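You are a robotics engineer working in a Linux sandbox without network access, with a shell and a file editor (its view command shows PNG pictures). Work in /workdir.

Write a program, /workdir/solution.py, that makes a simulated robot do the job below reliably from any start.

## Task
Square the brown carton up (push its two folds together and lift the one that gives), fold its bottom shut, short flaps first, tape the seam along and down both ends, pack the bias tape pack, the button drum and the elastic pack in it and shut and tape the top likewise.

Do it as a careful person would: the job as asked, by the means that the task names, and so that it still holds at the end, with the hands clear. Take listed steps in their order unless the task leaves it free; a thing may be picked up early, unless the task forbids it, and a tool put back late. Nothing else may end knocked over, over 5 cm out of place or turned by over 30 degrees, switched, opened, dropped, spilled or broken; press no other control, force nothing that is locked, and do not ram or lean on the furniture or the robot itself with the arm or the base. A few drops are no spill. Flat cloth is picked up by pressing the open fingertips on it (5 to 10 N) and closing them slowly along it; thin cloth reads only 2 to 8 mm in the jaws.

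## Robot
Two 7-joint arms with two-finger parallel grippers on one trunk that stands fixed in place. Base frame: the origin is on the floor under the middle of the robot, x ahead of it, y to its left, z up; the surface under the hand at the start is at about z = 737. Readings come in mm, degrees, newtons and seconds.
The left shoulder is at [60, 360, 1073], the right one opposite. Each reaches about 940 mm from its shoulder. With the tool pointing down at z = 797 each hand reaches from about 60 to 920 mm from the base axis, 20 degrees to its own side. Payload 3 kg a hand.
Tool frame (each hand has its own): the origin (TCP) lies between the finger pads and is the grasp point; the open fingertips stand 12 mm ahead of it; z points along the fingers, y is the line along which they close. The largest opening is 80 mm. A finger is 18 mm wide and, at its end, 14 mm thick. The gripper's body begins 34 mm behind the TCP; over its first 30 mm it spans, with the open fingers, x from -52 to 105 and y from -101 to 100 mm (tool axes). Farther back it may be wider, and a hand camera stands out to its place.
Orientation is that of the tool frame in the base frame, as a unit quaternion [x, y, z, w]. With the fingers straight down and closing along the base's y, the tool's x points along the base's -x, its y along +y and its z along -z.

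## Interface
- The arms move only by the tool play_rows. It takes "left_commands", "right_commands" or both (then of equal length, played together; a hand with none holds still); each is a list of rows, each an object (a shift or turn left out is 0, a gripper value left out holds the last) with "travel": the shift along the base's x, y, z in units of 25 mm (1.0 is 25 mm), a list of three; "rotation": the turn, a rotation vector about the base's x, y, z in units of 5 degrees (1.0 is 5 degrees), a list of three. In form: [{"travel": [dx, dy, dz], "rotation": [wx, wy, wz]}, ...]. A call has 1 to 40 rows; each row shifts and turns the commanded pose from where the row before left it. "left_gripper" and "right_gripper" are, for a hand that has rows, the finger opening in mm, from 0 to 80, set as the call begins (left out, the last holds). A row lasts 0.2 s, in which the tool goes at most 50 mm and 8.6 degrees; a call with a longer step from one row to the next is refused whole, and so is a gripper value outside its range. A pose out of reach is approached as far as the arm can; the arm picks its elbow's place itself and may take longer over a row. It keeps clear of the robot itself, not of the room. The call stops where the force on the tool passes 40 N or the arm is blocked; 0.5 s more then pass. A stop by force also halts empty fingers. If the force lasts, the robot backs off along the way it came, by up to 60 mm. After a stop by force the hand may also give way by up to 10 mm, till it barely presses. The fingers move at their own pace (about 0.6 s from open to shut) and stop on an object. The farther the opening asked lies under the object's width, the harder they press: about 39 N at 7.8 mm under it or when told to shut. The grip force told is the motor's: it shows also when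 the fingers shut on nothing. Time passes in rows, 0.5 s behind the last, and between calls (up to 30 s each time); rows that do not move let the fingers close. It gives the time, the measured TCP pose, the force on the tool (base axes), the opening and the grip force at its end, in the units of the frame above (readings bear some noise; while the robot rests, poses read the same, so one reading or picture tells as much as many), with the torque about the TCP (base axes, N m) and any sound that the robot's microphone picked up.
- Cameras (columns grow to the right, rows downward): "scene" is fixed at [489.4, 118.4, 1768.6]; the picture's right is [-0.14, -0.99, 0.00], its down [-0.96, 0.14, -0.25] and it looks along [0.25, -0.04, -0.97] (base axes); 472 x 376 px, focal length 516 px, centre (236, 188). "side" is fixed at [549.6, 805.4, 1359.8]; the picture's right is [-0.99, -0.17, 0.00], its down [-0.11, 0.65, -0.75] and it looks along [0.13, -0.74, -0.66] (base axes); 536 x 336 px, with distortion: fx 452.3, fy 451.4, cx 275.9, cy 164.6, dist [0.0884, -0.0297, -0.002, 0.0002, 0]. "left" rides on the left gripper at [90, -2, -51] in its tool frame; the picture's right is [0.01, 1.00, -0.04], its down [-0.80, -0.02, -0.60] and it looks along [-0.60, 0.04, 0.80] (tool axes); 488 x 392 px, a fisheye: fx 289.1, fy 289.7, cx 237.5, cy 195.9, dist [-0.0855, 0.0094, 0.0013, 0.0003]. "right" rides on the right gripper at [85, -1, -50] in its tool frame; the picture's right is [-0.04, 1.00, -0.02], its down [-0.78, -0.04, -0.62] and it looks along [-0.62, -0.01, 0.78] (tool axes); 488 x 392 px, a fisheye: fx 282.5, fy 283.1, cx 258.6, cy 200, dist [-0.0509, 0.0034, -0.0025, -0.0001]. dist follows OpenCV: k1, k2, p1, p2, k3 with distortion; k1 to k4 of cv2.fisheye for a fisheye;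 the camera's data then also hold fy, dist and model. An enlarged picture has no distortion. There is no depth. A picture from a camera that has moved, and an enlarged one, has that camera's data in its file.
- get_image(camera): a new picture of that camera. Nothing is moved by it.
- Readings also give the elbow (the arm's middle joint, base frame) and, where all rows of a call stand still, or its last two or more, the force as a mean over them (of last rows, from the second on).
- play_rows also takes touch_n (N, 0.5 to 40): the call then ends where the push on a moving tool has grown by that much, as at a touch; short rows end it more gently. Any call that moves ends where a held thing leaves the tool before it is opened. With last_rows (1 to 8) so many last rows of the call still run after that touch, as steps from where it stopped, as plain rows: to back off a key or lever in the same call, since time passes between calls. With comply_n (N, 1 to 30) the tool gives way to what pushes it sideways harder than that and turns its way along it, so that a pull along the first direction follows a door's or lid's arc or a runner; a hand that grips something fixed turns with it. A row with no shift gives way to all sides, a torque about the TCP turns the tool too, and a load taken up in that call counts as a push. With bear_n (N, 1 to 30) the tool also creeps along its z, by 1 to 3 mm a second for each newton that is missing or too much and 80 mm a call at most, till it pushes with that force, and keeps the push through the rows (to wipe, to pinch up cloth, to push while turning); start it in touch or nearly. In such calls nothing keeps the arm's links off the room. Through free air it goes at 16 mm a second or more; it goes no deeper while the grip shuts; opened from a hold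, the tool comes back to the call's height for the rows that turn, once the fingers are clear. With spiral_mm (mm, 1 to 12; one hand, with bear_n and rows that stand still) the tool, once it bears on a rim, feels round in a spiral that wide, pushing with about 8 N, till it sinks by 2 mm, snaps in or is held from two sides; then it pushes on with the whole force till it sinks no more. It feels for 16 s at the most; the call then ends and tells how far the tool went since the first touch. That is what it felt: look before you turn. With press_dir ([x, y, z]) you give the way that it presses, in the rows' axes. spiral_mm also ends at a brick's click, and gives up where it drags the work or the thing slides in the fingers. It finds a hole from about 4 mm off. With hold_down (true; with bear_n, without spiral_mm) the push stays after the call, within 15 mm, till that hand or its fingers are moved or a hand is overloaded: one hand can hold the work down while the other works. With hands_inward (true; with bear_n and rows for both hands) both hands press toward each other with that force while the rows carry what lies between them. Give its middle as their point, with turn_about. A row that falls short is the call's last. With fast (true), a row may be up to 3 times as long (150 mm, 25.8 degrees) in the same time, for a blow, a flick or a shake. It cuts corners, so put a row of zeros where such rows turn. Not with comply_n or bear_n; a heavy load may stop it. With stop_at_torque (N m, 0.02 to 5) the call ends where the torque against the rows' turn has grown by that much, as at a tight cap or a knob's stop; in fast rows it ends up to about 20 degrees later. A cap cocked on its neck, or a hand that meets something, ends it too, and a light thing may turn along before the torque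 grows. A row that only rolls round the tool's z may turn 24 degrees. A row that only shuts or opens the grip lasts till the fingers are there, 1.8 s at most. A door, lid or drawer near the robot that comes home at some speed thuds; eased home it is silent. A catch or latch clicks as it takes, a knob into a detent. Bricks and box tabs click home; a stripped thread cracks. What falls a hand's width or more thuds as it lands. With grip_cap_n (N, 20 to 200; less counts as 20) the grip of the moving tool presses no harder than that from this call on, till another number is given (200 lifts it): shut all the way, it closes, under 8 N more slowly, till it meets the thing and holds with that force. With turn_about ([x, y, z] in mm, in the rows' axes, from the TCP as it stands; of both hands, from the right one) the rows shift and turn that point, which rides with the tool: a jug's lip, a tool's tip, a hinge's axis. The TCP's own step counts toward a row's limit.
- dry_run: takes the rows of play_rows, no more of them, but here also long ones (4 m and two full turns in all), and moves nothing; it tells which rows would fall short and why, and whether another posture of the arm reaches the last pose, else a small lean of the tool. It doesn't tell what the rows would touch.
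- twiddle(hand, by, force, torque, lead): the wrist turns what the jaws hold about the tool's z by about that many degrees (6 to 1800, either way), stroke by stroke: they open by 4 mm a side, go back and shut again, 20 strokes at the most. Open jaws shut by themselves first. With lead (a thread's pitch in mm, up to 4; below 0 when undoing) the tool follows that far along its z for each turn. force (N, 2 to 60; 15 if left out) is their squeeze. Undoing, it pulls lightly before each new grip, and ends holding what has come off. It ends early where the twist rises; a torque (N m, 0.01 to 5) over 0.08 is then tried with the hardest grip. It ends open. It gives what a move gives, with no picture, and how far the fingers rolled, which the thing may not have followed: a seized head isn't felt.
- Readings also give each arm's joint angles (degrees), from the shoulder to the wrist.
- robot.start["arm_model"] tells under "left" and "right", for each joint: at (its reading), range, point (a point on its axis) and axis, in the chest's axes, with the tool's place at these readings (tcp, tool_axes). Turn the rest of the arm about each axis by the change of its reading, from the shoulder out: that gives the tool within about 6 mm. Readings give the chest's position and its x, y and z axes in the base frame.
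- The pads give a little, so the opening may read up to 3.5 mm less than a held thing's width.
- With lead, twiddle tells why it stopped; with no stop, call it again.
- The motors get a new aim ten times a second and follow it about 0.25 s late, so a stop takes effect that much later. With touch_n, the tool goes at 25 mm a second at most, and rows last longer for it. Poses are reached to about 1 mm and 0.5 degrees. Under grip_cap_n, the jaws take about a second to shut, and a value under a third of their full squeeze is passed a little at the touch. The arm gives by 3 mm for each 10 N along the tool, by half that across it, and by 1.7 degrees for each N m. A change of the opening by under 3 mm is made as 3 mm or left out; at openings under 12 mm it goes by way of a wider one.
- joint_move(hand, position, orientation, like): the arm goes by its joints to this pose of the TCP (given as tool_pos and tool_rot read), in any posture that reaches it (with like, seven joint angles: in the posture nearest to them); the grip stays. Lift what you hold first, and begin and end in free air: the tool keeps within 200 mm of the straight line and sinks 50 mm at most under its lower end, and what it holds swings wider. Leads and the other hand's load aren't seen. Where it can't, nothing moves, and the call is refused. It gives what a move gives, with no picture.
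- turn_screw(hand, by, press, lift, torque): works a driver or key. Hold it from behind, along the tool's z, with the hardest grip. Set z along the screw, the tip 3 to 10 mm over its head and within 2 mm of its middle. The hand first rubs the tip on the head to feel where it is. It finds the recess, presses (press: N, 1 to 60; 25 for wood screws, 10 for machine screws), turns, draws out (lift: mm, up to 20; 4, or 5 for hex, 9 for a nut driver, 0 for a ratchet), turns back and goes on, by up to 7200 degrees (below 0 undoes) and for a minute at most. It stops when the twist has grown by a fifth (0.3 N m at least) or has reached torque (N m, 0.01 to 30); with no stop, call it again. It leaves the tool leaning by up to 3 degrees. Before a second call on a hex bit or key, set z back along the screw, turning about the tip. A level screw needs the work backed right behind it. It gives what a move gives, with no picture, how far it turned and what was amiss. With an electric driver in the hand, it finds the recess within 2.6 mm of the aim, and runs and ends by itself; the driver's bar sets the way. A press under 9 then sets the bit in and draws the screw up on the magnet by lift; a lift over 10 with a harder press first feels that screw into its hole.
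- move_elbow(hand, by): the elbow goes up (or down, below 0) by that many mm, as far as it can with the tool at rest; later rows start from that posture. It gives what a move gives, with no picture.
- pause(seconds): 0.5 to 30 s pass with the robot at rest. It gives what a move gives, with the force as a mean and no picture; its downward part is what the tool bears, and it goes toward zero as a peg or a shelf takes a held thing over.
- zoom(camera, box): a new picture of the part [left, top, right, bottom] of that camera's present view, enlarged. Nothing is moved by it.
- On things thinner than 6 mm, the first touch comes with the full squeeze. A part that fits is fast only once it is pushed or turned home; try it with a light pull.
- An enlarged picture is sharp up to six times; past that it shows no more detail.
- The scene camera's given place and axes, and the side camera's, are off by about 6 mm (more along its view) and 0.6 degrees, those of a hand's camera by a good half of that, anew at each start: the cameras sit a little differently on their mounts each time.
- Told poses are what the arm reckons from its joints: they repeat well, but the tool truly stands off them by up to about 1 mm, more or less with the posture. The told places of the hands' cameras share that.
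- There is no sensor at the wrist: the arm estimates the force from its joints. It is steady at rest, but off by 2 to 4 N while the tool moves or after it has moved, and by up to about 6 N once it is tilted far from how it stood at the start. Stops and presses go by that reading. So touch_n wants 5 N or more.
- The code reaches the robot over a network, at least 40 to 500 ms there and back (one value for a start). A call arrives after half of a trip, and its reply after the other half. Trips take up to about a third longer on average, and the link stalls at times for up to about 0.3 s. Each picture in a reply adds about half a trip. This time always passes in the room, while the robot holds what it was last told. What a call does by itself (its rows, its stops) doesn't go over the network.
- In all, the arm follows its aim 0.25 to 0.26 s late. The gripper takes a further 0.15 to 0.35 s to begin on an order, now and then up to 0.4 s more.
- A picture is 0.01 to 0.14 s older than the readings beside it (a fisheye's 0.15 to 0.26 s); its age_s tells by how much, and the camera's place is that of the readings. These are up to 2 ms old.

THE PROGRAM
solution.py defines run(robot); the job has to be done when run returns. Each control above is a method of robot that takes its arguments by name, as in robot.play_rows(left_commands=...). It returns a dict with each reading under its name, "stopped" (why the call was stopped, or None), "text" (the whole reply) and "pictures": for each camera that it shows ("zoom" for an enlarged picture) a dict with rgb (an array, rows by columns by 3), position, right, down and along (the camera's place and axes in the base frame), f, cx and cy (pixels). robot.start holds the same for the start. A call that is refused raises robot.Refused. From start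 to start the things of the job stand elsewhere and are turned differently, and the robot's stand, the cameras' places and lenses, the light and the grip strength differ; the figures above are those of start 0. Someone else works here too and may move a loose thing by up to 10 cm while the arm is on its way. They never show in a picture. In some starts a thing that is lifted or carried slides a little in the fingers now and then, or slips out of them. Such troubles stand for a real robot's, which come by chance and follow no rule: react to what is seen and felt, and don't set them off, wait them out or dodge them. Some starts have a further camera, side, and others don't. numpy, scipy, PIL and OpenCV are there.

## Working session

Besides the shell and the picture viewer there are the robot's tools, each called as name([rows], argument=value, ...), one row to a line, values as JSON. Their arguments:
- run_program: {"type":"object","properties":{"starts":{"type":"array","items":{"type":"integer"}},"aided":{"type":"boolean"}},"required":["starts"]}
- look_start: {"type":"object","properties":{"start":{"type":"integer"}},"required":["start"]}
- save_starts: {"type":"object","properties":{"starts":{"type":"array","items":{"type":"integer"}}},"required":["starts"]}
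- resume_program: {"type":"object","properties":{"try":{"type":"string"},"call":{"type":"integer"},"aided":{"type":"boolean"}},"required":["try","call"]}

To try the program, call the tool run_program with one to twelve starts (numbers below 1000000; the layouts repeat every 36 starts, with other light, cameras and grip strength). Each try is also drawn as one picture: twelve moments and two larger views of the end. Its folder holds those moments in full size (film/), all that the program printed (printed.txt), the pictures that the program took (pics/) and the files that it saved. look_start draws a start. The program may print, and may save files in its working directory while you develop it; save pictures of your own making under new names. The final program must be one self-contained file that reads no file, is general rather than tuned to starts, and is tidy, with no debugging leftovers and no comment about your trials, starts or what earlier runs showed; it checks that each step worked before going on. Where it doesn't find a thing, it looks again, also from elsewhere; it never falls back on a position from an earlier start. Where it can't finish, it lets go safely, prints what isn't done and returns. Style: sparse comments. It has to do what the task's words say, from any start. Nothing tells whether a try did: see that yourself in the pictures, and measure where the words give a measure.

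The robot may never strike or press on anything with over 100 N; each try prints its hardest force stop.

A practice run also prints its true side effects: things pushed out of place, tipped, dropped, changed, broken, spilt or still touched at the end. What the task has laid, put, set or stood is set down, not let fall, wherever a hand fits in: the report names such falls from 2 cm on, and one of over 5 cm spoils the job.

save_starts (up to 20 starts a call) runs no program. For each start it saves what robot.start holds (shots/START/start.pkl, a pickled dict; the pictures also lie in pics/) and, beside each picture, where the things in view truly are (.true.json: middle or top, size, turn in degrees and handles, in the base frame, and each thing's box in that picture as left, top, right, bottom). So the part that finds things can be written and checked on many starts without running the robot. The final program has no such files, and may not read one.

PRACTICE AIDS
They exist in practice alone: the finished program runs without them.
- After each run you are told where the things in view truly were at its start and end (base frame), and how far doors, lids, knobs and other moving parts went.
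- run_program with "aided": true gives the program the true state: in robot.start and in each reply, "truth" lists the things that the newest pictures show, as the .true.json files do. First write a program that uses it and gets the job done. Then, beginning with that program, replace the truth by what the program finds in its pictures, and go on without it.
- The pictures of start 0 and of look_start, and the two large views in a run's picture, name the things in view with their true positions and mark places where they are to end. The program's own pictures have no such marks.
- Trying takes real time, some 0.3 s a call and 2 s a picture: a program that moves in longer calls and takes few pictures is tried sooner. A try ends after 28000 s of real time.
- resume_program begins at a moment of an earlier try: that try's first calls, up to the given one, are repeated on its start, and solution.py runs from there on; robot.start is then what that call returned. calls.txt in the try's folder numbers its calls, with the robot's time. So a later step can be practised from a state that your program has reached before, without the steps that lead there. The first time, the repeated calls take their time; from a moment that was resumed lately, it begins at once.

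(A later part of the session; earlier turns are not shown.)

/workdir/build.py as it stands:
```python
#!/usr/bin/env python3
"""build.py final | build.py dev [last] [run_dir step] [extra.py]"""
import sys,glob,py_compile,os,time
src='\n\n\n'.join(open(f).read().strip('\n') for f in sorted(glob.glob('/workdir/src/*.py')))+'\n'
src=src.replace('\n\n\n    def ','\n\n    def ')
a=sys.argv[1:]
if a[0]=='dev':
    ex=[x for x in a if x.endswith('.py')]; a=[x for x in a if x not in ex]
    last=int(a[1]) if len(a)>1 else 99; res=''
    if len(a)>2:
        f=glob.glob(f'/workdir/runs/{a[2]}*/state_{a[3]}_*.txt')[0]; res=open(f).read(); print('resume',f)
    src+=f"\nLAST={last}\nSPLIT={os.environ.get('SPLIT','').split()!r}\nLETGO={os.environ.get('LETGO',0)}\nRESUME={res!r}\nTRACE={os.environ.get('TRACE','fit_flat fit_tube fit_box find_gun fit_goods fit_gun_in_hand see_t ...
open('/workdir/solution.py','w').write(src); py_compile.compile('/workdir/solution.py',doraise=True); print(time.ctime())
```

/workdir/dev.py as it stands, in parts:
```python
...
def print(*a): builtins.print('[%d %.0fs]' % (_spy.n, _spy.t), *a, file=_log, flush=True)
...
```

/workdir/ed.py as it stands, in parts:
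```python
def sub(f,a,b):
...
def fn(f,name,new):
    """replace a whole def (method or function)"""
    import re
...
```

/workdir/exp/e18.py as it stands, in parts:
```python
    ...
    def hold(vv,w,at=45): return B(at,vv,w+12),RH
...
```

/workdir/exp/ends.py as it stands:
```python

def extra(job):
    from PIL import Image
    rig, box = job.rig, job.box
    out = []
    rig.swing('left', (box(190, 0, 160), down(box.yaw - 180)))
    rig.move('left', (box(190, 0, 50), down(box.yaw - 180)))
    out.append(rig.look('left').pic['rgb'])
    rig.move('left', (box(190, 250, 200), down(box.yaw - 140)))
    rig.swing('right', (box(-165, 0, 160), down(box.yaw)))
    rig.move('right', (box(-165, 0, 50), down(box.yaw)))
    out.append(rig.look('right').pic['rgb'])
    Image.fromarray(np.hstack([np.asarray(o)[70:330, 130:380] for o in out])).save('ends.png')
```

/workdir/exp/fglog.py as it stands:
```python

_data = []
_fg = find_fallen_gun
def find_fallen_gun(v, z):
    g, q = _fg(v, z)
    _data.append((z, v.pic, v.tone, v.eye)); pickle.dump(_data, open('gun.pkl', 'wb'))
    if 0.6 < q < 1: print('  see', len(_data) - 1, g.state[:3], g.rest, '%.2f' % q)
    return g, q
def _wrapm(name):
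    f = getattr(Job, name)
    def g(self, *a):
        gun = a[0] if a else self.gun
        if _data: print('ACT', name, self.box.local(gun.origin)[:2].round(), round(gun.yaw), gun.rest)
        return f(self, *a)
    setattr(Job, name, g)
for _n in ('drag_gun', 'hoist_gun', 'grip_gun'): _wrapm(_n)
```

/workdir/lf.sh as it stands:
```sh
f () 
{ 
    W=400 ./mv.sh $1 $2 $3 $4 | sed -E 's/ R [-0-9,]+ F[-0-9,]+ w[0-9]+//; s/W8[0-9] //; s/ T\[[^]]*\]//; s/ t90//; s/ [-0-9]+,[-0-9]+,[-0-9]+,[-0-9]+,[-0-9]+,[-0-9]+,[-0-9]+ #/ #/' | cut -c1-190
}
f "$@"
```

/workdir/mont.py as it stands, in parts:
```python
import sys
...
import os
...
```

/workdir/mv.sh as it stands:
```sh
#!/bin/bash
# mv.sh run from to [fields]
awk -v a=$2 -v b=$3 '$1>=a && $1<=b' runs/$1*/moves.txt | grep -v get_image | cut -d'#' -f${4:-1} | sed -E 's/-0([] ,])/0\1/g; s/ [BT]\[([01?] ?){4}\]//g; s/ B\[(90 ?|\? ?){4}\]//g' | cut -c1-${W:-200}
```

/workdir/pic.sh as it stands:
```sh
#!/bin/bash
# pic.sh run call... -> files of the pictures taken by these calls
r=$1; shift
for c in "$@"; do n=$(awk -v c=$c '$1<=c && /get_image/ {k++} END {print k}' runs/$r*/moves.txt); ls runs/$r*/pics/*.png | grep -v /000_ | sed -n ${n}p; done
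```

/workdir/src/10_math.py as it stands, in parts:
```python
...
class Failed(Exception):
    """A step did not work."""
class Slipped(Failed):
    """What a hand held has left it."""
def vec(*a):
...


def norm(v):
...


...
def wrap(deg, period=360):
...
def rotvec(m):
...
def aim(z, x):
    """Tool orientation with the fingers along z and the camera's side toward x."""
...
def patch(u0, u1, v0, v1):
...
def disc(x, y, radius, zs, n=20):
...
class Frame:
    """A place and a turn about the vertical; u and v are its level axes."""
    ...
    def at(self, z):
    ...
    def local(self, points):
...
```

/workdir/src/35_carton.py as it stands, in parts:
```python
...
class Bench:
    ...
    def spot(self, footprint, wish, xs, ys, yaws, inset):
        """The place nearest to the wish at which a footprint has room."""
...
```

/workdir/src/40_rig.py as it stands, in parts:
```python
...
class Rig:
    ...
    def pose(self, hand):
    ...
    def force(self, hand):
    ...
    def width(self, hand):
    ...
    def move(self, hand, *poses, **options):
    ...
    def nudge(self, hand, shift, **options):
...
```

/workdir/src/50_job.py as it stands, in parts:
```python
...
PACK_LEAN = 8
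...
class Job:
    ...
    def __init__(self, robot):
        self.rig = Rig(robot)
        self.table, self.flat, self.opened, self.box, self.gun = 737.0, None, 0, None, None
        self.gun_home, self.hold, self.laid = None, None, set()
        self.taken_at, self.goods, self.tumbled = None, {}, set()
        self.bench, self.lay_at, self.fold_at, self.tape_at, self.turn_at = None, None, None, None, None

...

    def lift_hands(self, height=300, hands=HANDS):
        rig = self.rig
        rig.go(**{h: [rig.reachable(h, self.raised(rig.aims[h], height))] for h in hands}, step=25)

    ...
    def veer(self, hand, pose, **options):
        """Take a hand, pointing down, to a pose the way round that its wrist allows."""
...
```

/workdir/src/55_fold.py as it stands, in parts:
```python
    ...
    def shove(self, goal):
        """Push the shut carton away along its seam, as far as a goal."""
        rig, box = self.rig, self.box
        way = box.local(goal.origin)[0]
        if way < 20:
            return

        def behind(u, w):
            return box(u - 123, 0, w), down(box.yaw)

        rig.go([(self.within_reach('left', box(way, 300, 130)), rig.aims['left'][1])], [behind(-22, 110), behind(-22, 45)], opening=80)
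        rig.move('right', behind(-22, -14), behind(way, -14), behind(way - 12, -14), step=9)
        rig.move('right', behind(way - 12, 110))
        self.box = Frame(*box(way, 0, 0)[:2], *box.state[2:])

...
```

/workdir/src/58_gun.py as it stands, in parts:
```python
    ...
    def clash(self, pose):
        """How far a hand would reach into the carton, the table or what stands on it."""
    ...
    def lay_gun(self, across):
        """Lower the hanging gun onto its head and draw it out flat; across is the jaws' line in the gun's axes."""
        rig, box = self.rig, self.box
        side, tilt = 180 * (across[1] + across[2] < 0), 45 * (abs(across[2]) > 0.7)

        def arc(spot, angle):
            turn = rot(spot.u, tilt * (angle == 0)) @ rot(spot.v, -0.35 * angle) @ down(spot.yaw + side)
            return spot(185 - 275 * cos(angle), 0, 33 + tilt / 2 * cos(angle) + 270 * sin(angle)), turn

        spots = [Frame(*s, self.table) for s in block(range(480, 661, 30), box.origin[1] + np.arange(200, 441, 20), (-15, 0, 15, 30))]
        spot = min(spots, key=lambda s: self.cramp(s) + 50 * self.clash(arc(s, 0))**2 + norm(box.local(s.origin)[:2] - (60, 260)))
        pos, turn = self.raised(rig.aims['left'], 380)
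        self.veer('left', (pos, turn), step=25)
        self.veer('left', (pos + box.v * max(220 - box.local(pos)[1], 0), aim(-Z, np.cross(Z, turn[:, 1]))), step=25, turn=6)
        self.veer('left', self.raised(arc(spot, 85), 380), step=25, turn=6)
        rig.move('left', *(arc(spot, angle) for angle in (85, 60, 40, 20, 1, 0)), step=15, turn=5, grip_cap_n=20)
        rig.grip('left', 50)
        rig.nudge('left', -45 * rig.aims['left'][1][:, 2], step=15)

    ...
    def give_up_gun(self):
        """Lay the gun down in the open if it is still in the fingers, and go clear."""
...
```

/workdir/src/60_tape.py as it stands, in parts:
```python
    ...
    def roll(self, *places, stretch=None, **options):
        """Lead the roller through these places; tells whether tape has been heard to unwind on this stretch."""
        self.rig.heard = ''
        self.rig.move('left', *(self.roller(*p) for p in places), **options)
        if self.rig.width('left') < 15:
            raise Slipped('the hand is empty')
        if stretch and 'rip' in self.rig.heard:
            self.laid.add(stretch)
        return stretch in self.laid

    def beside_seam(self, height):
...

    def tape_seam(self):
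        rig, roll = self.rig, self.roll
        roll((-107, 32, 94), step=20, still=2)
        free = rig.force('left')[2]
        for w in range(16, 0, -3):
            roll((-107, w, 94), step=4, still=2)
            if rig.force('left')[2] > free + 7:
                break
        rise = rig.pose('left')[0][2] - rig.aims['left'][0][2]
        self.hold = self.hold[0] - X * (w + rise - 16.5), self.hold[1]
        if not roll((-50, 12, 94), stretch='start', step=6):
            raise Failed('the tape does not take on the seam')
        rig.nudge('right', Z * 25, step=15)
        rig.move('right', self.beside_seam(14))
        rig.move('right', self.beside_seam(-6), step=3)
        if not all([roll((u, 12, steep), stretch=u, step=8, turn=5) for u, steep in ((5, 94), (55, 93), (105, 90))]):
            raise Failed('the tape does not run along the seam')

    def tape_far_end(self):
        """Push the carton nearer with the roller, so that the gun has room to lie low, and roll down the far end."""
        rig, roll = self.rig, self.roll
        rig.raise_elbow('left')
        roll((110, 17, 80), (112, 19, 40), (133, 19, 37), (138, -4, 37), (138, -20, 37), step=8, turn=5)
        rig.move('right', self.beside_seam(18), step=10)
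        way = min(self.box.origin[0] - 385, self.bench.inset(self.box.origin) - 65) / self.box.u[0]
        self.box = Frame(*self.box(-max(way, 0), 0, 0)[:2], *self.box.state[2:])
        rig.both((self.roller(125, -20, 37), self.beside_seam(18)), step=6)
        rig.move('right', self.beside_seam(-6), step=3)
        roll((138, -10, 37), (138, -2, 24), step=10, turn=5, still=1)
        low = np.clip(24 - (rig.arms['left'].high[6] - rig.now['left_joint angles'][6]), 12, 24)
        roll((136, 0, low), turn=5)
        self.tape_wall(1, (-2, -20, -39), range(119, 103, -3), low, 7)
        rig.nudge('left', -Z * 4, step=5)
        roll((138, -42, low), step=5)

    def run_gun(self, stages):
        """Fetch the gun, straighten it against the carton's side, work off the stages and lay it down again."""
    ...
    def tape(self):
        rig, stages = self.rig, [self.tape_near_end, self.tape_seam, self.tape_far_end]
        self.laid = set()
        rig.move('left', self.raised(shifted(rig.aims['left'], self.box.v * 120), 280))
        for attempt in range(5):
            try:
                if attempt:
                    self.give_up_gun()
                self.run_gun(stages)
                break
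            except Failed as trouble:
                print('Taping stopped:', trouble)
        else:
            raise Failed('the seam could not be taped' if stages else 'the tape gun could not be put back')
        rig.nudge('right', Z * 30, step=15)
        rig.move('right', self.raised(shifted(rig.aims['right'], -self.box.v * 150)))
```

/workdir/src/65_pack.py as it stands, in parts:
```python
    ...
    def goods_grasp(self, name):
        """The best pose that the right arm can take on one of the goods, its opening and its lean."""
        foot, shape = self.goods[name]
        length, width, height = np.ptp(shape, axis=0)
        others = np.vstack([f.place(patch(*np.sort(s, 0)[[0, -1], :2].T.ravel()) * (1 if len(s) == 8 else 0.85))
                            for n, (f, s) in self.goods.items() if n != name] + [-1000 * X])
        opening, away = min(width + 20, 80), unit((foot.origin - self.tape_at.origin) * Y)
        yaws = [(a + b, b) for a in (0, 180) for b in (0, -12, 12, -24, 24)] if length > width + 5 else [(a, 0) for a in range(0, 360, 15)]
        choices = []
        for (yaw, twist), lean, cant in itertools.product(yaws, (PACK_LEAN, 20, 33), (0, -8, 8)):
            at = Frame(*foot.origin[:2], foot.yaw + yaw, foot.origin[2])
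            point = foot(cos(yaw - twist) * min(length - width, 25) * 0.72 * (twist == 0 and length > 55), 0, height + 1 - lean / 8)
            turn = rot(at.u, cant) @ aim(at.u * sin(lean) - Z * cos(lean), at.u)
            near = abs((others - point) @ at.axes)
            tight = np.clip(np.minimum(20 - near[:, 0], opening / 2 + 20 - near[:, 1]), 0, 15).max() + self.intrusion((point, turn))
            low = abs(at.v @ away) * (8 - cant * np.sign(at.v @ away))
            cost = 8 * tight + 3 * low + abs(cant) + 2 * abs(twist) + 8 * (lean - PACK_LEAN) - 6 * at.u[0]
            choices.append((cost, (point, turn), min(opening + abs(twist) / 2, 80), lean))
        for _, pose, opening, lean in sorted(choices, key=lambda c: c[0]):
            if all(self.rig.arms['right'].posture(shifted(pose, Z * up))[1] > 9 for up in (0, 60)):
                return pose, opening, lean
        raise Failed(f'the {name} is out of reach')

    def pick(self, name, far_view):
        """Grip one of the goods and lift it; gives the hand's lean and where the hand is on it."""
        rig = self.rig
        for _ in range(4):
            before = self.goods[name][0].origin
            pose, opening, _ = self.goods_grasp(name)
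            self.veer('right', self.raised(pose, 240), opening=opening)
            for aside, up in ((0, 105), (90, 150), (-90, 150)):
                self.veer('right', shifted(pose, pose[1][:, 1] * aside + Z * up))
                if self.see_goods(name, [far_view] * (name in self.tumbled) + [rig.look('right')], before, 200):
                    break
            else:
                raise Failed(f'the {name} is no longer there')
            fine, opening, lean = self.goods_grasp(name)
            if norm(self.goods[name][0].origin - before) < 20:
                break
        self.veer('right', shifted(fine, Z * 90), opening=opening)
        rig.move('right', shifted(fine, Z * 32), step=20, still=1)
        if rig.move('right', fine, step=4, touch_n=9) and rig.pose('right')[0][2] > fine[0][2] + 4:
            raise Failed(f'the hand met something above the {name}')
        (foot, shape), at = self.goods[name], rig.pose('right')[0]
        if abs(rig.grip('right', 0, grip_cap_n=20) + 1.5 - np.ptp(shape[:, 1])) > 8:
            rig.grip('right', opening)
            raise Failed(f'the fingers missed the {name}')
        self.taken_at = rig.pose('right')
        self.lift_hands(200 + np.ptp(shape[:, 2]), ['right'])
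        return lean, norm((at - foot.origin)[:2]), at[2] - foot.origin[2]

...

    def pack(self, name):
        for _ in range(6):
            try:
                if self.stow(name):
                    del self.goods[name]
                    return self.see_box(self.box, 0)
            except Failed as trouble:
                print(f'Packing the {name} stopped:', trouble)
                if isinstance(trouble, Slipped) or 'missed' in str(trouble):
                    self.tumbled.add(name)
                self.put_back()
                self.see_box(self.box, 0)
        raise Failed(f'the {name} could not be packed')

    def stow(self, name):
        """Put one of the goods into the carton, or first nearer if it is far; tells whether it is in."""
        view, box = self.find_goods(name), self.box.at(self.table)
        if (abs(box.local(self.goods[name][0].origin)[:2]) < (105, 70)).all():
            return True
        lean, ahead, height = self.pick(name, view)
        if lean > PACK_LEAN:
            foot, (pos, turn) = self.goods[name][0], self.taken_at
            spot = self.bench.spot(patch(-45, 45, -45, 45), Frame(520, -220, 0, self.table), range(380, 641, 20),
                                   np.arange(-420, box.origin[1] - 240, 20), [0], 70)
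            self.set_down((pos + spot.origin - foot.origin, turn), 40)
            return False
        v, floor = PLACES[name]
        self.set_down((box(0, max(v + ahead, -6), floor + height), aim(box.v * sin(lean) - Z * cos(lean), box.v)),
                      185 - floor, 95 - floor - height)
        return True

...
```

```bash
cd /workdir && bash lf.sh 087_start62 183 197 1,2,4 | sed -E 's/left hand out of reach[^(#]*/OOR /' | cut -c1-190; echo; W=300 ./mv.sh 087_start47 203 222 1,3 | sed -E 's/ L [-0-9,]+ F[-0-9,]+ w[0-9]+//; s/W88.*t90 *#/#/' | cut -c1-200; ./pic.sh 087_start47 218
```

```text
183 roll L 624,126,1101 F-3,1,10 w22 box 552,105,866 y14 heard: rip # -29,5,39,125,89,58,54 # c-28,17,13 h63,0,-13 piv16 pry10 M47,-23,28
186 tape_far_end L 624,126,1101 F-3,2,10 w22 box 552,105,866 y14 OOR # -29,5,39,125,89,58,54 # c-28,17,13 h62,0,-13 piv16 pry10 M4
187 roll L 803,173,1022 F-2,3,-2 w22 box 552,105,866 y14  # -14,50,21,73,68,76,116 # c-27,17,13 h62,2,-13 piv16 pry9 M34,13,4
188 tape_far_end L 803,173,1021 F-2,3,-2 w22 box 552,105,866 y14  # -14,50,21,73,68,76,116 # c-28,16,13 h62,2,-14 piv16 pry9 M34,14,4
189 tape_far_end L 632,128,1021 F0,2,-2 w22 box 400,66,866 y17  # -19,22,26,117,81,72,99 # c-28,17,13 h63,2,-14 piv17 pry9 M30,-7,19
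190 tape_far_end L 632,128,1022 F2,2,-2 w22 box 400,66,866 y17  # -19,22,26,117,81,71,99 # c-28,17,13 h62,1,-13 piv16 pry10 M37,-9,45
191 roll L 671,138,1010 F0,2,-4 w38 box 399,66,866 y17 heard: snap # -18,30,24,107,78,75,112 # c-115,-54,26 h-31,-20,2 piv16 pry-21 M54,50,94
192 roll L 682,143,993 F6,3,-1 w37 box 399,66,866 y17  # -17,34,22,104,78,77,116 # c-115,-53,27 h-31,-20,1 piv17 pry-20 M109,27,150
193 roll L 672,142,1022 F13,5,-5 w38 box 398,66,866 y18 OOR (row 6: joint 7 at its end (1 is at the shoulder); short by 5.0 mm and
194 give_up_gun L 672,142,1022 F13,6,-5 w38 box 398,66,866 y18  # 8,27,-6,107,89,86,114 # c-115,-57,26 h-31,-20,1 piv16 pry-23 M130,34,284
195 veer L 671,142,1037 F14,6,-5 w38 box 398,66,866 y18 OOR (row 1: joint 7 at its end (1 is at the shoulder); short by 10.0 mm an
196 give_up_gun L 671,142,1037 F14,6,-4 w38 box 398,66,866 y18  # 5,26,-4,108,88,85,114 # c-114,-58,26 h-31,-21,1 piv17 pry-23 M125,22,280
197 veer L 670,142,1043 F14,7,-2 w38 box 398,66,866 y18 OOR (row 1: joint 7 at its end (1 is at the shoulder); short by 16.0 mm an

203 pick R 834,-49,817 F-2,0,0 w72 # tape 836,-50,772 y100 t0 | button 892,-105,773 y38 t0 | elastic 774,-104,771 y-64 t0 
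204 pick R 834,-50,785 F-1,1,0 w72 # tape 836,-50,772 y100 t0 | button 892,-105,773 y38 t0 | elastic 774,-104,771 y-64 t0 
205 pick R 834,-50,785 F-1,1,0 w51 # tape 835,-49,772 y98 t1 | button 892,-105,773 y38 t0 | elastic 774,-104,771 y-64 t0 
206 lift_hands R 834,-50,974 F-1,1,-3 w50 # tape 835,-49,962 y98 t1 | button 892,-105,773 y38 t0 | elastic 774,-104,771 y-64 t0 
207 veer R 518,-219,974 F-1,0,0 w50 # tape 519,-218,962 y98 t1 | button 892,-105,773 y38 t0 | elastic 774,-104,771 y-64 t0 
208 set_down R 518,-219,812 F-1,0,0 w50 # tape 519,-218,800 y98 t1 | button 892,-105,773 y38 t0 | elastic 774,-104,771 y-64 t0 
209 set_down R 519,-219,786 F0,1,1 w50 W88 T[0 0 0 -64] box 470,100,797 y90 t90 stopped in row 8 (right hand): touch # tape 520,-218,774 y98 t1 | button 892,-105,773 y38 t0 | elastic 774,-104,771 y-64
210 set_down R 519,-219,786 F-1,0,2 w64 # tape 521,-217,760 y99 t0 | button 892,-105,773 y38 t0 | elastic 774,-104,771 y-64 t0 
211 lift_hands R 518,-219,974 F-1,-1,0 w64 # tape 521,-217,760 y99 t0 | button 892,-105,773 y38 t0 | elastic 774,-104,771 y-64 t0 
212 veer R 428,-249,1093 F0,0,0 w64 # tape 521,-217,760 y99 t0 | button 892,-105,773 y38 t0 | elastic 774,-104,771 y-64 t0 
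215 veer R 517,-238,984 F0,0,-1 w64 # tape 521,-217,760 y99 t0 | button 892,-105,773 y38 t0 | elastic 774,-104,771 y-64 t0 
216 veer R 517,-239,889 F-1,0,1 w64 # tape 521,-217,760 y99 t0 | button 892,-105,773 y38 t0 | elastic 774,-104,771 y-64 t0 
219 veer R 522,-234,865 F0,0,1 w67 # tape 521,-217,760 y99 t0 | button 892,-105,773 y38 t0 | elastic 774,-104,771 y-64 t0 
220 pick R 522,-234,807 F-1,1,0 w67 # tape 521,-217,760 y99 t0 | button 892,-105,773 y38 t0 | elastic 774,-104,771 y-64 t0 
221 pick R 521,-234,788 F0,0,0 w67 W88 T[0 0 0 -64] box 470,100,797 y90 t90 stopped in row 7 (right hand): the force on the tool passed its limit at 40 N  # tape 521,-217,760 y99 t0 | button 892,-105,
222 lift_hands R 521,-234,996 F-1,0,0 w67 # tape 521,-217,760 y99 t0 | button 892,-105,773 y38 t0 | elastic 774,-104,771 y-64 t0 
runs/087_start47/pics/258_right.png
```

```bash
cd /workdir && ls runs/087_start47/film | head -20; python3 mont.py 2 1 $(./pic.sh 087_start47 214 218) runs/087_start47/pics/000_scene.png $(ls runs/087_start47/pics/*scene.png | tail -1)
```

```text
00_0s.png
01_21s.png
02_59s.png
03_87s.png
04_120s.png
05_152s.png
06_205s.png
07_257s.png
08_323s.png
09_408s.png
10_533s.png
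11_613s.png
```

View /workdir/m.png

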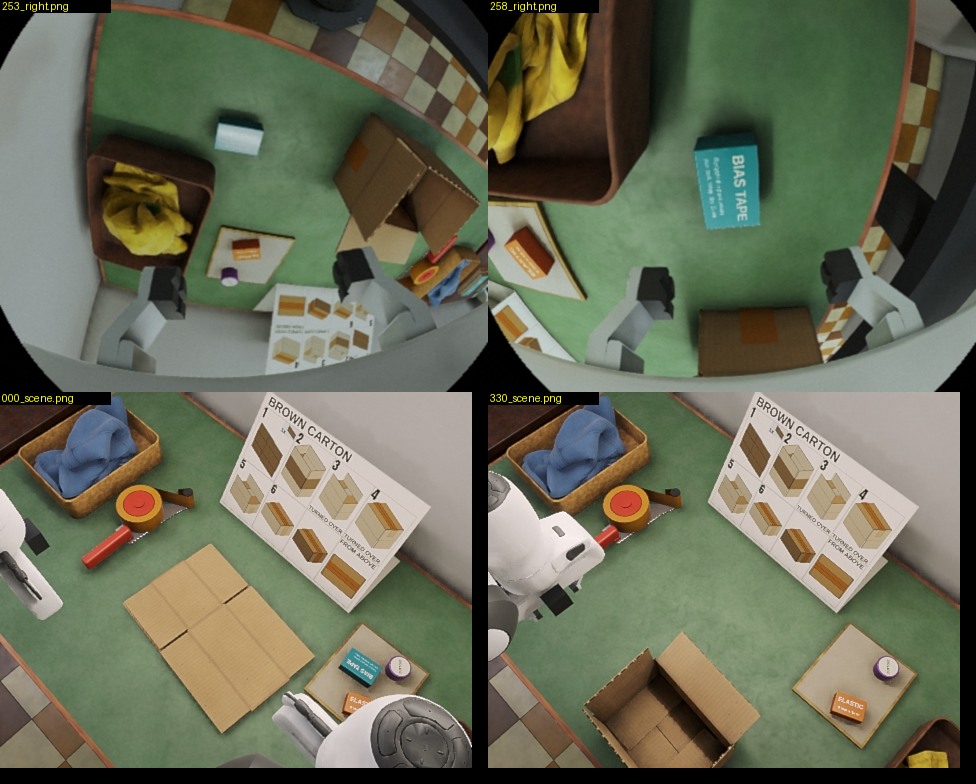

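```bash
cd /workdir; sed -n 50,90p src/35_carton.py; cat src/10_math.py | sed -n 1,103p; cat ed.py
```

```text
    def measure(self, free):
        self.gaps = CELL * (ndimage.distance_transform_edt(free) - ndimage.distance_transform_edt(~free))

    def inset(self, points):
        return points[..., 0] - self.edge - self.slope * points[..., 1]

    def room(self, points):
        cells = np.moveaxis((points - PLAN[0, 0])[..., :2] / CELL, -1, 0)
        return ndimage.map_coordinates(self.gaps, cells, order=1, mode='nearest')

    def crowding(self, points, margin):
        return (np.maximum(margin - self.room(points), 0)**2).sum(-1)

    def spot(self, footprint, wish, xs, ys, yaws, inset):
        """The place nearest to the wish at which a footprint has room."""
        def cost(frame):
            off = (frame.state - wish.state) * vec(1, 1, 4, 0)
            return self.crowding(frame.place(footprint), 20) + off @ off / 30 + 50 * max(inset - self.inset(frame.origin), 0)**2

        return min((Frame(*s, wish.origin[2]) for s in block(xs, ys, yaws)), key=cost)

    def route(self, flat, goal):
        """Frames through which the flat carton can slide to the goal."""
        a, b = flat.state, goal.state.copy()
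        b[2] = a[2] + wrap(b[2] - a[2])
        rim = patch(-187, 187, -127, 127)
        rim = rim[(abs(rim[:, :2]) > (186, 126)).any(1)]

        def path(x, y, early, late):
            vias = [vec(x, y, a[2] + (b[2] - a[2]) * k, a[3]) for k in (early, late)]
            return [Frame(*s) for p, q in zip([a, *vias], [*vias, b]) for s in np.linspace(p, q, 7)[1:]]

        def cost(frames):
            places = np.array([f.place(rim) for f in [flat, *frames]])
            overhang = np.maximum(85 - self.inset(np.array([f.origin for f in frames])), 0)
            return self.crowding(places, 20).sum() / 5 + 5 * overhang @ overhang + np.linalg.norm(np.diff(places, axis=0), axis=2).mean(1).sum()

        vias = block(np.arange(-45, 140, 30) + b[0], np.arange(-90, 91, 30) + (a[1] + b[1]) / 2, [0])[:, :2]
        direct = path(*(a + b)[:2] / 2, 0.5, 0.5)
        return min([direct] + [path(*via, *turns) for via in vias for turns in ((0, 1), (0.5, 0.5), (0, 0.5))], key=cost)
"""Erect a flat carton, tape its bottom, pack three things in it and tape its top."""
import itertools

import cv2
import numpy as np
from scipy import ndimage, optimize
from scipy.spatial.transform import Rotation

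HANDS = ('left', 'right')
X, Y, Z = np.eye(3)


class Failed(Exception):
    """A step did not work."""


class Slipped(Failed):
    """What a hand held has left it."""


def vec(*a):
    return np.array(a, float)


def norm(v):
    return float(np.linalg.norm(v))


def unit(v):
    v = np.asarray(v, float)
    return v / (np.linalg.norm(v, axis=-1, keepdims=True) + 1e-12)


def cos(deg):
    return np.cos(np.radians(deg))


def sin(deg):
    return np.sin(np.radians(deg))


def wrap(deg, period=360):
    return (deg + period / 2) % period - period / 2


def rot(axis, deg):
    x, y, z = unit(axis)
    k = np.array([[0, -z, y], [z, 0, -x], [-y, x, 0]])
    return np.eye(3) + sin(deg) * k + (1 - cos(deg)) * k @ k


def rotvec(m):
    return np.degrees(Rotation.from_matrix(m).as_rotvec())


def aim(z, x):
    """Tool orientation with the fingers along z and the camera's side toward x."""
    z = unit(z)
    x = unit(x - z * (x @ z))
    return np.column_stack([x, np.cross(z, x), z])


def down(yaw):
    return rot(Z, yaw) @ aim(-Z, -X)


def ramp(a, lo, hi):
    return np.clip((a - lo) / (hi - lo), 0, 1)


def block(xs, ys, zs):
    return np.array(list(itertools.product(xs, ys, zs)), float)


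def patch(u0, u1, v0, v1):
    return block(np.linspace(u0, u1, int((u1 - u0) / 25) + 2), np.linspace(v0, v1, int((v1 - v0) / 25) + 2), [0])


def disc(x, y, radius, zs, n=20):
    return np.array([(x + radius * cos(a), y + radius * sin(a), z) for a in np.arange(n) * 360 / n for z in zs])


class Frame:
    """A place and a turn about the vertical; u and v are its level axes."""

    def __init__(self, x, y, yaw, z):
        self.origin, self.yaw, self.axes = vec(x, y, z), float(yaw), rot(Z, yaw)
        self.u, self.v = self.axes[:, 0], self.axes[:, 1]
        self.state = vec(x, y, yaw, z)

    def __call__(self, u, v, w):
        return self.place(vec(u, v, w))

    def at(self, z):
        return Frame(*self.state[:3], z)

    def place(self, points):
        return points @ self.axes.T + self.origin

    def local(self, points):
        return (points - self.origin) @ self.axes


def sub(f,a,b):
    f='/workdir/src/'+f+'.py' if '.' not in f else f
    s=open(f).read(); assert s.count(a)==1,(f,a,s.count(a)); open(f,'w').write(s.replace(a,b))
def fn(f,name,new):
    """replace a whole def (method or function)"""
    import re
    f='/workdir/src/'+f+'.py'; s=open(f).read()
    m=re.search(r'^( *)def '+name+r'\(.*\n(?:(?:\1 +.*)?\n)*',s+'\n',re.M); assert m,name
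    old=m.group(0); tail=old[len(old.rstrip('\n')):]
    open(f,'w').write(((s+'\n')[:m.start()]+(new.strip('\n')+tail if new else '')+(s+'\n')[m.end():]).rstrip('\n')+'\n')
```

```bash
cd /workdir && cat src/30_find.py
```

```text
def camera_shift(shots):
    """How far a hand's camera sits from its told place (tool axes), judged by its dark finger pads."""
    def score(shift, width):
        total = 0
        for view, pos, turn, opening in shots:
            lines = [vec((8.3, 1.5, 11), (8.3, 9.3, 11), (8.3, 9.3, -4.1), (-5, 9.3, -4.1)) + Y * opening / 2]
            lines.append(lines[0][::-1] * vec(1, -1, 1))
            lines = (np.array(lines) - shift) @ turn.T + pos
            total += view.contrast('dark', lines[:, :-1].reshape(-1, 3), lines[:, 1:].reshape(-1, 3), width)
        return total

    steps = range(-12, 13, 3)
    starts = [max(block([x], steps, steps), key=lambda s: score(s, 3)) for x in range(-10, 11, 4)]
    return max((climb(score, start, (2, 1, 1), (3, 1.5)) for start in starts), key=lambda f: f[1])[0]


def fit_solids(views, kind, solids, start, scales, widths):
    """Fit the outlines of solids(state) to a colour; gives the state and the mean contrast."""
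    def score(state, width):
        return np.mean([v.contrast(kind, *v.outline(s), width) for s in solids(state) for v in views])

    return climb(score, start, scales, widths)


CELL = 4
PLAN = np.stack(np.meshgrid(np.arange(160, 1060, CELL), np.arange(-640, 860, CELL), [0.0], indexing='ij'), -1)[:, :, 0]


def from_above(views, kind, z):
    """A colour as each view shows it on the level z; nan where the view has nothing."""
    return np.array([v.read(kind, PLAN + Z * z) for v in views], np.float32)


def blend(maps):
    return np.nansum(maps, 0) / np.maximum(np.isfinite(maps).sum(0), 1).astype(np.float32)


def search(inside, outside, distance, reach, rim, yaws):
    """The place and turn at which a shape, given by its signed distance, best fits two plan maps."""
    steps = np.arange(-reach // CELL, reach // CELL + 1) * CELL
    found = []
    for yaw in yaws:
        d = distance(*(block(steps, steps, [0]) @ rot(Z, yaw)).T[:2]).reshape(len(steps), -1)
        core, ring = np.float32(d < 0), np.float32((d > CELL) & (d < rim))
        fit = cv2.filter2D(inside, -1, core / core.sum(), borderType=cv2.BORDER_CONSTANT)
        fit *= cv2.filter2D(outside, -1, ring / ring.sum(), borderType=cv2.BORDER_CONSTANT)
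        at = np.unravel_index(fit.argmax(), fit.shape)
        found.append((fit[at], *PLAN[at][:2], yaw))
    return max(found)


FLAT = block((-183.5, 183.5), (-126.5, 126.5), (0, 11))


def fit_flat(views, guess, free_height=False, widths=(24, 10, 5)):
    state, quality = fit_solids(views, 'card', lambda s: [Frame(*s).place(FLAT)], guess.state, (1, 1, 0.3, free_height), widths)
    return Frame(*state) if quality > 0.25 and abs(state[3] - guess.origin[2]) < 16 else None


def find_flat(views, z):
    """The flat carton, with u toward the fold that gives."""
    card, table = (blend(from_above(views, kind, z + 8)) for kind in ('card', 'table'))
    quality, *state = search(card, table, lambda u, v: np.maximum(abs(u) - 187, abs(v) - 127), 260, 30, range(0, 180, 6))
    flat = fit_flat(views, Frame(*state, z), widths=(30, 20)) if quality > 0.3 else None
    if flat is None:
        return None

    def slots(side):
        across = block(side * np.arange(22, 53), [-115, -100, -85, -70, 70, 85, 100, 115], [9]).reshape(31, 8, 3)
        light = np.array([v.read('light', flat.place(across)) for v in views])
        return np.nansum(np.median(light, 1) - light.min(1))

    return flat if slots(-1) > slots(1) else Frame(*(flat.state + vec(0, 0, 180, 0)))


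GUN_HANDLE = block((-111, 18), (-10.5, 10.5), (14, 44))
GUN_HUB = disc(76, 26, 37, [57])
GUN_ROLL = disc(76, 26, 55, (2, 55))
GUN_NOSE = disc(180, -34, 14, (2, 56), 8)
GUN_ROOM = np.vstack([patch(-150, 30, -120, 120), patch(30, 195, -80, 80)])
GUN_ROLLER = vec(183, -32.5, 29)
GUN_WIDTH = 22.3
GUN_RESTS = {'plate': (0, 0, 29), 'hub': (176, 3, 23), 'roller': (90, 7, 24), 'roll': (-90, 21, 50)}  # roll, pitch, height


class Gun(Frame):
    """The tape gun as it lies: the origin is on the table under the grip on its handle, u points to its head."""

    def __init__(self, x, y, yaw, z, rest='plate'):
        super().__init__(x, y, yaw, z)
        roll, pitch, self.height = GUN_RESTS[rest]
        self.rest, self.turn = rest, self.axes @ rot(Y, -pitch) @ rot(X, roll)

    def part(self, points):
        return (points - 29 * Z) @ self.turn.T + self.origin + self.height * Z


def find_gun(view, z):
    """The tape gun where it lies on its plate."""
    red = blend(from_above([view], 'red', z + 44))
    quality, *state = search(red, 1 - red, lambda u, v: np.minimum(np.maximum(abs(u + 49) - 63, abs(v) - 12),
                                                                  np.hypot(u - 76, v - 26) - 37), 160, 30, range(-180, 180, 6))
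    state, contrast = fit_solids([view], 'red', lambda s: [Frame(*s).place(GUN_HANDLE), Frame(*s).place(GUN_HUB)],
                                 (*state, z), (1, 1, 0.5, 0), (24, 16, 10, 6, 3))
    return Gun(*state) if quality > 0.35 and contrast > 0.3 else None


def find_fallen_gun(view, z):
    """The tape gun on any of its sides, as a red bar with the roll's outline at one end, and how well it fits."""
    def score(state, width, rest):
        gun = Gun(*state, rest)
        handle, roll, roller = (view.contrast(kind, *view.outline(gun.part(solid)), max(width, least))
                                for kind, solid, least in (('red', GUN_HANDLE, 0), ('table', GUN_ROLL, 8), ('table', GUN_NOSE, 8)))
        hub = gun.part(GUN_HUB)
        shown = unit(view.eye - hub[0]) @ gun.turn[:, 2] > 0.25
        return handle - roll - roller / 2 + (view.contrast('red', *view.outline(hub), width) - 0.2 if shown else 0)

    red = blend(from_above([view], 'red', z + 34))
    _, x, y, yaw = search(red, (1 - red)**2, lambda u, v: np.maximum(abs(u) - 60, abs(v) - 14), 100, 36, range(0, 180, 6))
    fits = [(*climb(lambda s, w: score(s, w, rest), (x + 47 * cos(a), y + 47 * sin(a), a, z), (1, 1, 0.5, 0), (20, 10, 5)), rest)
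            for a in (yaw, yaw - 180) for rest in GUN_RESTS]
    state, quality, rest = max(fits, key=lambda f: f[1])
    return Gun(*state, rest), quality


def brick(*size):
    """A box on each of its faces, the largest first."""
    return [block((-size[a] / 2, size[a] / 2), (-size[b] / 2, size[b] / 2), (0, size[c])) for a, b, c in ((0, 1, 2), (0, 2, 1), (1, 2, 0))]


GOODS = {
    'bias tape pack': ('teal', brick(70, 45, 30)),
    'button drum': ('purple', [disc(0, 0, 24.5, (0, 32)), disc(0, 24.5, 24.5, (-16, 16))[:, (0, 2, 1)]]),
    'elastic pack': ('orange', brick(60, 40, 28)),
}


def spot_goods(view, name, z, near, within):
    """The rough place of one of the goods, by its colour."""
    colour = blend(from_above([view], GOODS[name][0], z + 30))
    region = np.float32(np.linalg.norm((PLAN - near)[..., :2], axis=2) < within)
    quality, x, y, _ = search(colour * region, (1 - colour)**2,
                              lambda u, v: np.interp(np.hypot(u, v), (0, 26, 55, 99), (-9, 0, CELL, 48)), 84, 30, [0])
    return vec(x, y, z) if quality > 0.12 else None


def fit_goods(views, name, spot, tumbled):
    """The foot and the turn of one of the goods, and its shape as it lies."""
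    kind, shapes = GOODS[name]
    around = np.nanmean(views[-1].read('table', spot + disc(0, 0, 55, [0], 36)))
    foot = spot[2] + (0 if around > 0.75 else 11)

    def fit(shape, state, free_size, widths):
        length, width, _ = np.ptp(shape, axis=0)
        return fit_solids(views, kind, lambda s: [Frame(*s[:3], foot).place(shape * (1 + 0.08 * np.tanh(s[3])))],
                          state, (1, 1, 3 * (length > width + 5), 0.3 * free_size), widths)

    found, best = None, 0.25
    for shape in shapes if tumbled else shapes[:1]:
        state, _ = max((fit(shape, (*spot[:2], yaw, 0), False, (12, 6)) for yaw in range(0, 180, 45)), key=lambda f: f[1])
        state, quality = fit(shape, state, True, (5, 3))
        if quality > best:
            found, best = (Frame(*state[:3], foot), shape * (1 + 0.08 * np.tanh(state[3]))), quality + 0.02
    return found
```

```bash
cd /workdir && W=300 ./mv.sh 087_start44 216 228 1,3 | sed -E 's/ L [-0-9,]+ F[-0-9,]+ w[0-9]+//; s/W88.*t90 *#/#/' | cut -c1-170; cat src/20_view.py | sed -n 1,45p
```

```text
216 veer R 429,-250,1085 F-2,2,0 w40 # tape 604,603,764 y-12 t0 | tape 619,-94,761 y-157 t0 | button 554,-29,762 y-136 t0 | elastic 652,2,760 y14 t0 
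219 veer R 636,-82,974 F-1,-1,0 w61 # tape 619,-94,761 y-157 t0 | button 554,-29,762 y-136 t0 | elastic 652,2,760 y14 t0 
220 veer R 636,-82,878 F0,-1,0 w61 # tape 619,-94,761 y-157 t0 | button 554,-29,762 y-136 t0 | elastic 652,2,760 y14 t0 
223 veer R 633,-87,863 F-1,0,2 w61 # tape 619,-94,761 y-157 t0 | button 554,-29,762 y-136 t0 | elastic 652,2,760 y14 t0 
224 pick R 634,-87,806 F0,0,0 w61 # tape 675,-59,761 y-157 t0 | button 554,-29,762 y-136 t0 | elastic 652,2,760 y14 t0 
225 pick R 634,-87,773 F-3,-1,1 w61 # tape 675,-59,761 y-157 t0 | button 554,-29,762 y-136 t0 | elastic 652,2,760 y14 t0 
226 pick R 634,-87,773 F-3,-2,2 w0 # tape 675,-59,761 y-157 t0 | button 554,-29,762 y-136 t0 | elastic 652,2,760 y14 t0 
227 pick R 634,-87,773 F-3,-2,2 w62 # tape 675,-59,761 y-157 t0 | button 554,-29,762 y-136 t0 | elastic 652,2,760 y14 t0 
228 lift_hands R 633,-87,984 F-2,0,0 w62 # tape 675,-59,761 y-157 t0 | button 554,-29,762 y-136 t0 | elastic 652,2,760 y14 t0 
class View:
    """One picture with its camera's geometry and its colours freed of the camera's cast."""

    def __init__(self, pic, tone=None):
        self.pic = pic
        self.eye = vec(*pic['position'])
        self.axes = np.array([pic[k] for k in ('right', 'down', 'along')], float)
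        rgb = cv2.GaussianBlur(np.asarray(pic['rgb'], np.float32), (0, 0), 0.7) + 8
        hue = np.log(rgb[..., :2] / rgb[..., 1:])
        self.tone = tone or self.find_tone(rgb, hue)
        white, gain = self.tone
        a, b = np.moveaxis((hue - white) * gain, -1, 0)
        light = rgb.mean(2)
        self.maps = {
            'light': np.minimum(light / light.mean(), 1.2),
            'dark': ramp(light / light.mean(), 0.75, 0.3),
            'table': ramp(-a, 0.04, 0.12) * ramp(b, 0.0, 0.06),
            'card': ramp(a, -0.16, 0.06) * ramp(b, 0.12, 0.24) * ramp(a, 0.5, 0.35),
            'red': ramp(a - 0.6 * np.abs(b - 0.1), 0.1, 0.4),
            'teal': ramp(-a - 1.5 * np.abs(b + 0.03), -0.02, 0.2),
            'purple': ramp(a - 1.5 * b, 0.05, 0.35) * ramp(-b, -0.03, 0.06) * ramp(a, -0.05, 0.03),
            'orange': ramp(a, 0.11, 0.3) * ramp(b, 0.15, 0.35),
        }
        for kind in ('teal', 'purple', 'orange'):
            self.maps[kind] = cv2.morphologyEx(self.maps[kind], cv2.MORPH_CLOSE, np.ones((7, 7)))

    @staticmethod
    def find_tone(rgb, hue):
        def mode(values, guess, radius):
            for k in (2.5, 1.5, 1, 1):
                near = values[np.linalg.norm(values - guess, axis=1) < radius * k]
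                guess = np.median(near, 0) if len(near) > 50 else guess
            return guess

        low = rgb.min(2)
        white = mode(hue[(low > np.percentile(low, 90)) & (rgb.max(2) < 258)], vec(0, 0.03), 0.07)
        green = mode(hue.reshape(-1, 2) - white, vec(-0.24, 0.2), 0.09)
        return white, np.clip(0.27 / norm(green), 0.75, 1.3)

    def pixels(self, points):
        c = self.pic
        x, y, z = np.moveaxis((points - self.eye) @ self.axes.T, -1, 0)
        r = np.hypot(x, y) + 1e-9
        k = list(c.get('dist', ())) + [0] * 5
        if c.get('model') == 'fisheye':
```

```bash
cd /workdir && cat > /tmp/e.py <<'EOF'
from ed import *
sub('10_math', """    def place(self, points):""", """    def ahead(self, way):
        return Frame(*self(way, 0, 0)[:2], *self.state[2:])

    def place(self, points):""")
sub('55_fold', "self.box = Frame(*box(way, 0, 0)[:2], *box.state[2:])", "self.box = box.ahead(way)")
sub('60_tape', "self.box = Frame(*self.box(-max(way, 0), 0, 0)[:2], *self.box.state[2:])", "self.box = self.box.ahead(-max(way, 0))")
sub('60_tape', """        if self.rig.width('left') < 15:
            raise Slipped('the hand is empty')
        if stretch""", """        if not 15 < self.rig.width('left') < 33:
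            raise Slipped('the tape gun has left its place in the fingers')
        if stretch""")
fn('60_tape', 'tape_seam', '''
    def feel_seam(self):
        """Set the roller down just past the near edge, farther on if it misses that; gives the height at which it bears."""
        rig = self.rig
        for _ in range(3):
            self.roll((-106, 32, 94), step=20, still=2)
            free = rig.force('left')[2]
            for w in range(16, 3, -3):
                self.roll((-106, w, 94), step=4, still=2)
                if rig.force('left')[2] > free + 7:
                    return w + rig.pose('left')[0][2] - rig.aims['left'][0][2]
            self.roll((-110, 32, 94), step=10)
            self.box = self.box.ahead(8)
        raise Failed('the roller does not find the seam')

    def tape_seam(self):
        rig, roll = self.rig, self.roll
        self.hold = self.hold[0] - X * (self.feel_seam() - 16.5), self.hold[1]
        if not roll((-50, 12, 94), stretch='start', step=6) or rig.width('left') > 28:
            roll((-120, 32, 94), step=10)
            raise Failed('the tape does not take on the seam')
        rig.nudge('right', Z * 25, step=15)
        rig.move('right', self.beside_seam(14))
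        rig.move('right', self.beside_seam(-6), step=3)
        if not all([roll((u, 12, steep), stretch=u, step=8, turn=5) for u, steep in ((5, 94), (55, 93), (105, 90))]):
            raise Failed('the tape does not run along the seam')
''')
sub('58_gun', """        self.veer('left', (pos, turn), step=25)
""", """        turn = aim(turn[:, 2], np.cross(turn[:, 1] * (1, 1, 0), turn[:, 2]))
        self.veer('left', (pos, turn), step=15, turn=6)
""")
sub('50_job', """    def lift_hands(self""", '''    def insist(self, what, work, recover):
        """Repeat a piece of work until it is done; a slip counts for less than a fault."""
        faults = 0
        while faults < 12:
            try:
                if faults:
                    recover()
                return work()
            except Failed as trouble:
                print(f'{what} stopped:', trouble)
                faults += 1 if isinstance(trouble, Slipped) else 3
        raise Failed(f'{what.lower()} fails again and again')

    def lift_hands(self''')
sub('60_tape', """        for attempt in range(5):
            try:
                if attempt:
                    self.give_up_gun()
                self.run_gun(stages)
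                break
            except Failed as trouble:
                print('Taping stopped:', trouble)
        else:
            raise Failed('the seam could not be taped' if stages else 'the tape gun could not be put back')
""", """        self.insist('Taping', lambda: self.run_gun(stages), self.give_up_gun)
""")
sub('65_pack', """            spot = self.bench.spot(patch(-45, 45, -45, 45), Frame(520, -220, 0, self.table), range(380, 641, 20),
                                   np.arange(-420, box.origin[1] - 240, 20), [0], 70)""",
"""            spot = self.bench.spot(np.vstack([disc(0, 0, radius, [0]) for radius in (40, 100)]), Frame(520, -220, 0, self.table),
                                   range(380, 641, 20), np.arange(-420, box.origin[1] - 240, 20), [0], 70)""")
sub('65_pack', """itertools.product(yaws, (PACK_LEAN, 20, 33), (0, -8, 8)):""", """itertools.product(yaws, (PACK_LEAN, 20, 33), (0, -8, 8, -16, 16)):""")
sub('65_pack', """            low = abs(at.v @ away) * (8 - cant * np.sign(at.v @ away))
""", """            low = abs(at.v @ away) * max(8 - cant * np.sign(at.v @ away), 0)
            if foot.origin[2] < self.table + 5:
                low = 3 * self.clash((point, turn))
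            low += sum(60 * (norm(rotvec(turn @ other.T)) < 7) for other in self.blocked)
""")
sub('65_pack', """            raise Failed(f'the hand met something above the {name}')""", """            self.blocked.append(fine[1])
            raise Failed(f'the hand met something above the {name}')""")
sub('65_pack', """    def pack(self, name):
        for _ in range(6):""", """    def pack(self, name):
        self.blocked = []
        for _ in range(8):""")
sub('50_job', "self.taken_at, self.goods, self.tumbled = None, {}, set()", "self.taken_at, self.goods, self.tumbled, self.blocked = None, {}, set(), []")
EOF
PYTHONPATH=$PYTHONPATH:. python3 /tmp/e.py && cat > exp/boxerr.py <<'EOF'

_fb = fit_box
def fit_box(views, *a):
    r = _fb(views, *a)
    T = _spy.T
    if r[0] is None: print('  BOX none', len(views))
    elif 'brown carton' in _spy.fresh and 'brown carton back wall' in _spy.fresh:
        e = r[0].local((vec(*T['brown carton']['centre']) + T['brown carton back wall']['centre']) / 2)
        print('  BOX', len(views), e[:2], '%.1f' % wrap(T['brown carton']['yaw'] - r[0].yaw, 180))
    return r
EOF
TRACE=none ./build.py dev 99 exp/fglog.py exp/ends.py exp/boxerr.py
```

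```text
Mon Jan  4 19:02:10 2027
```

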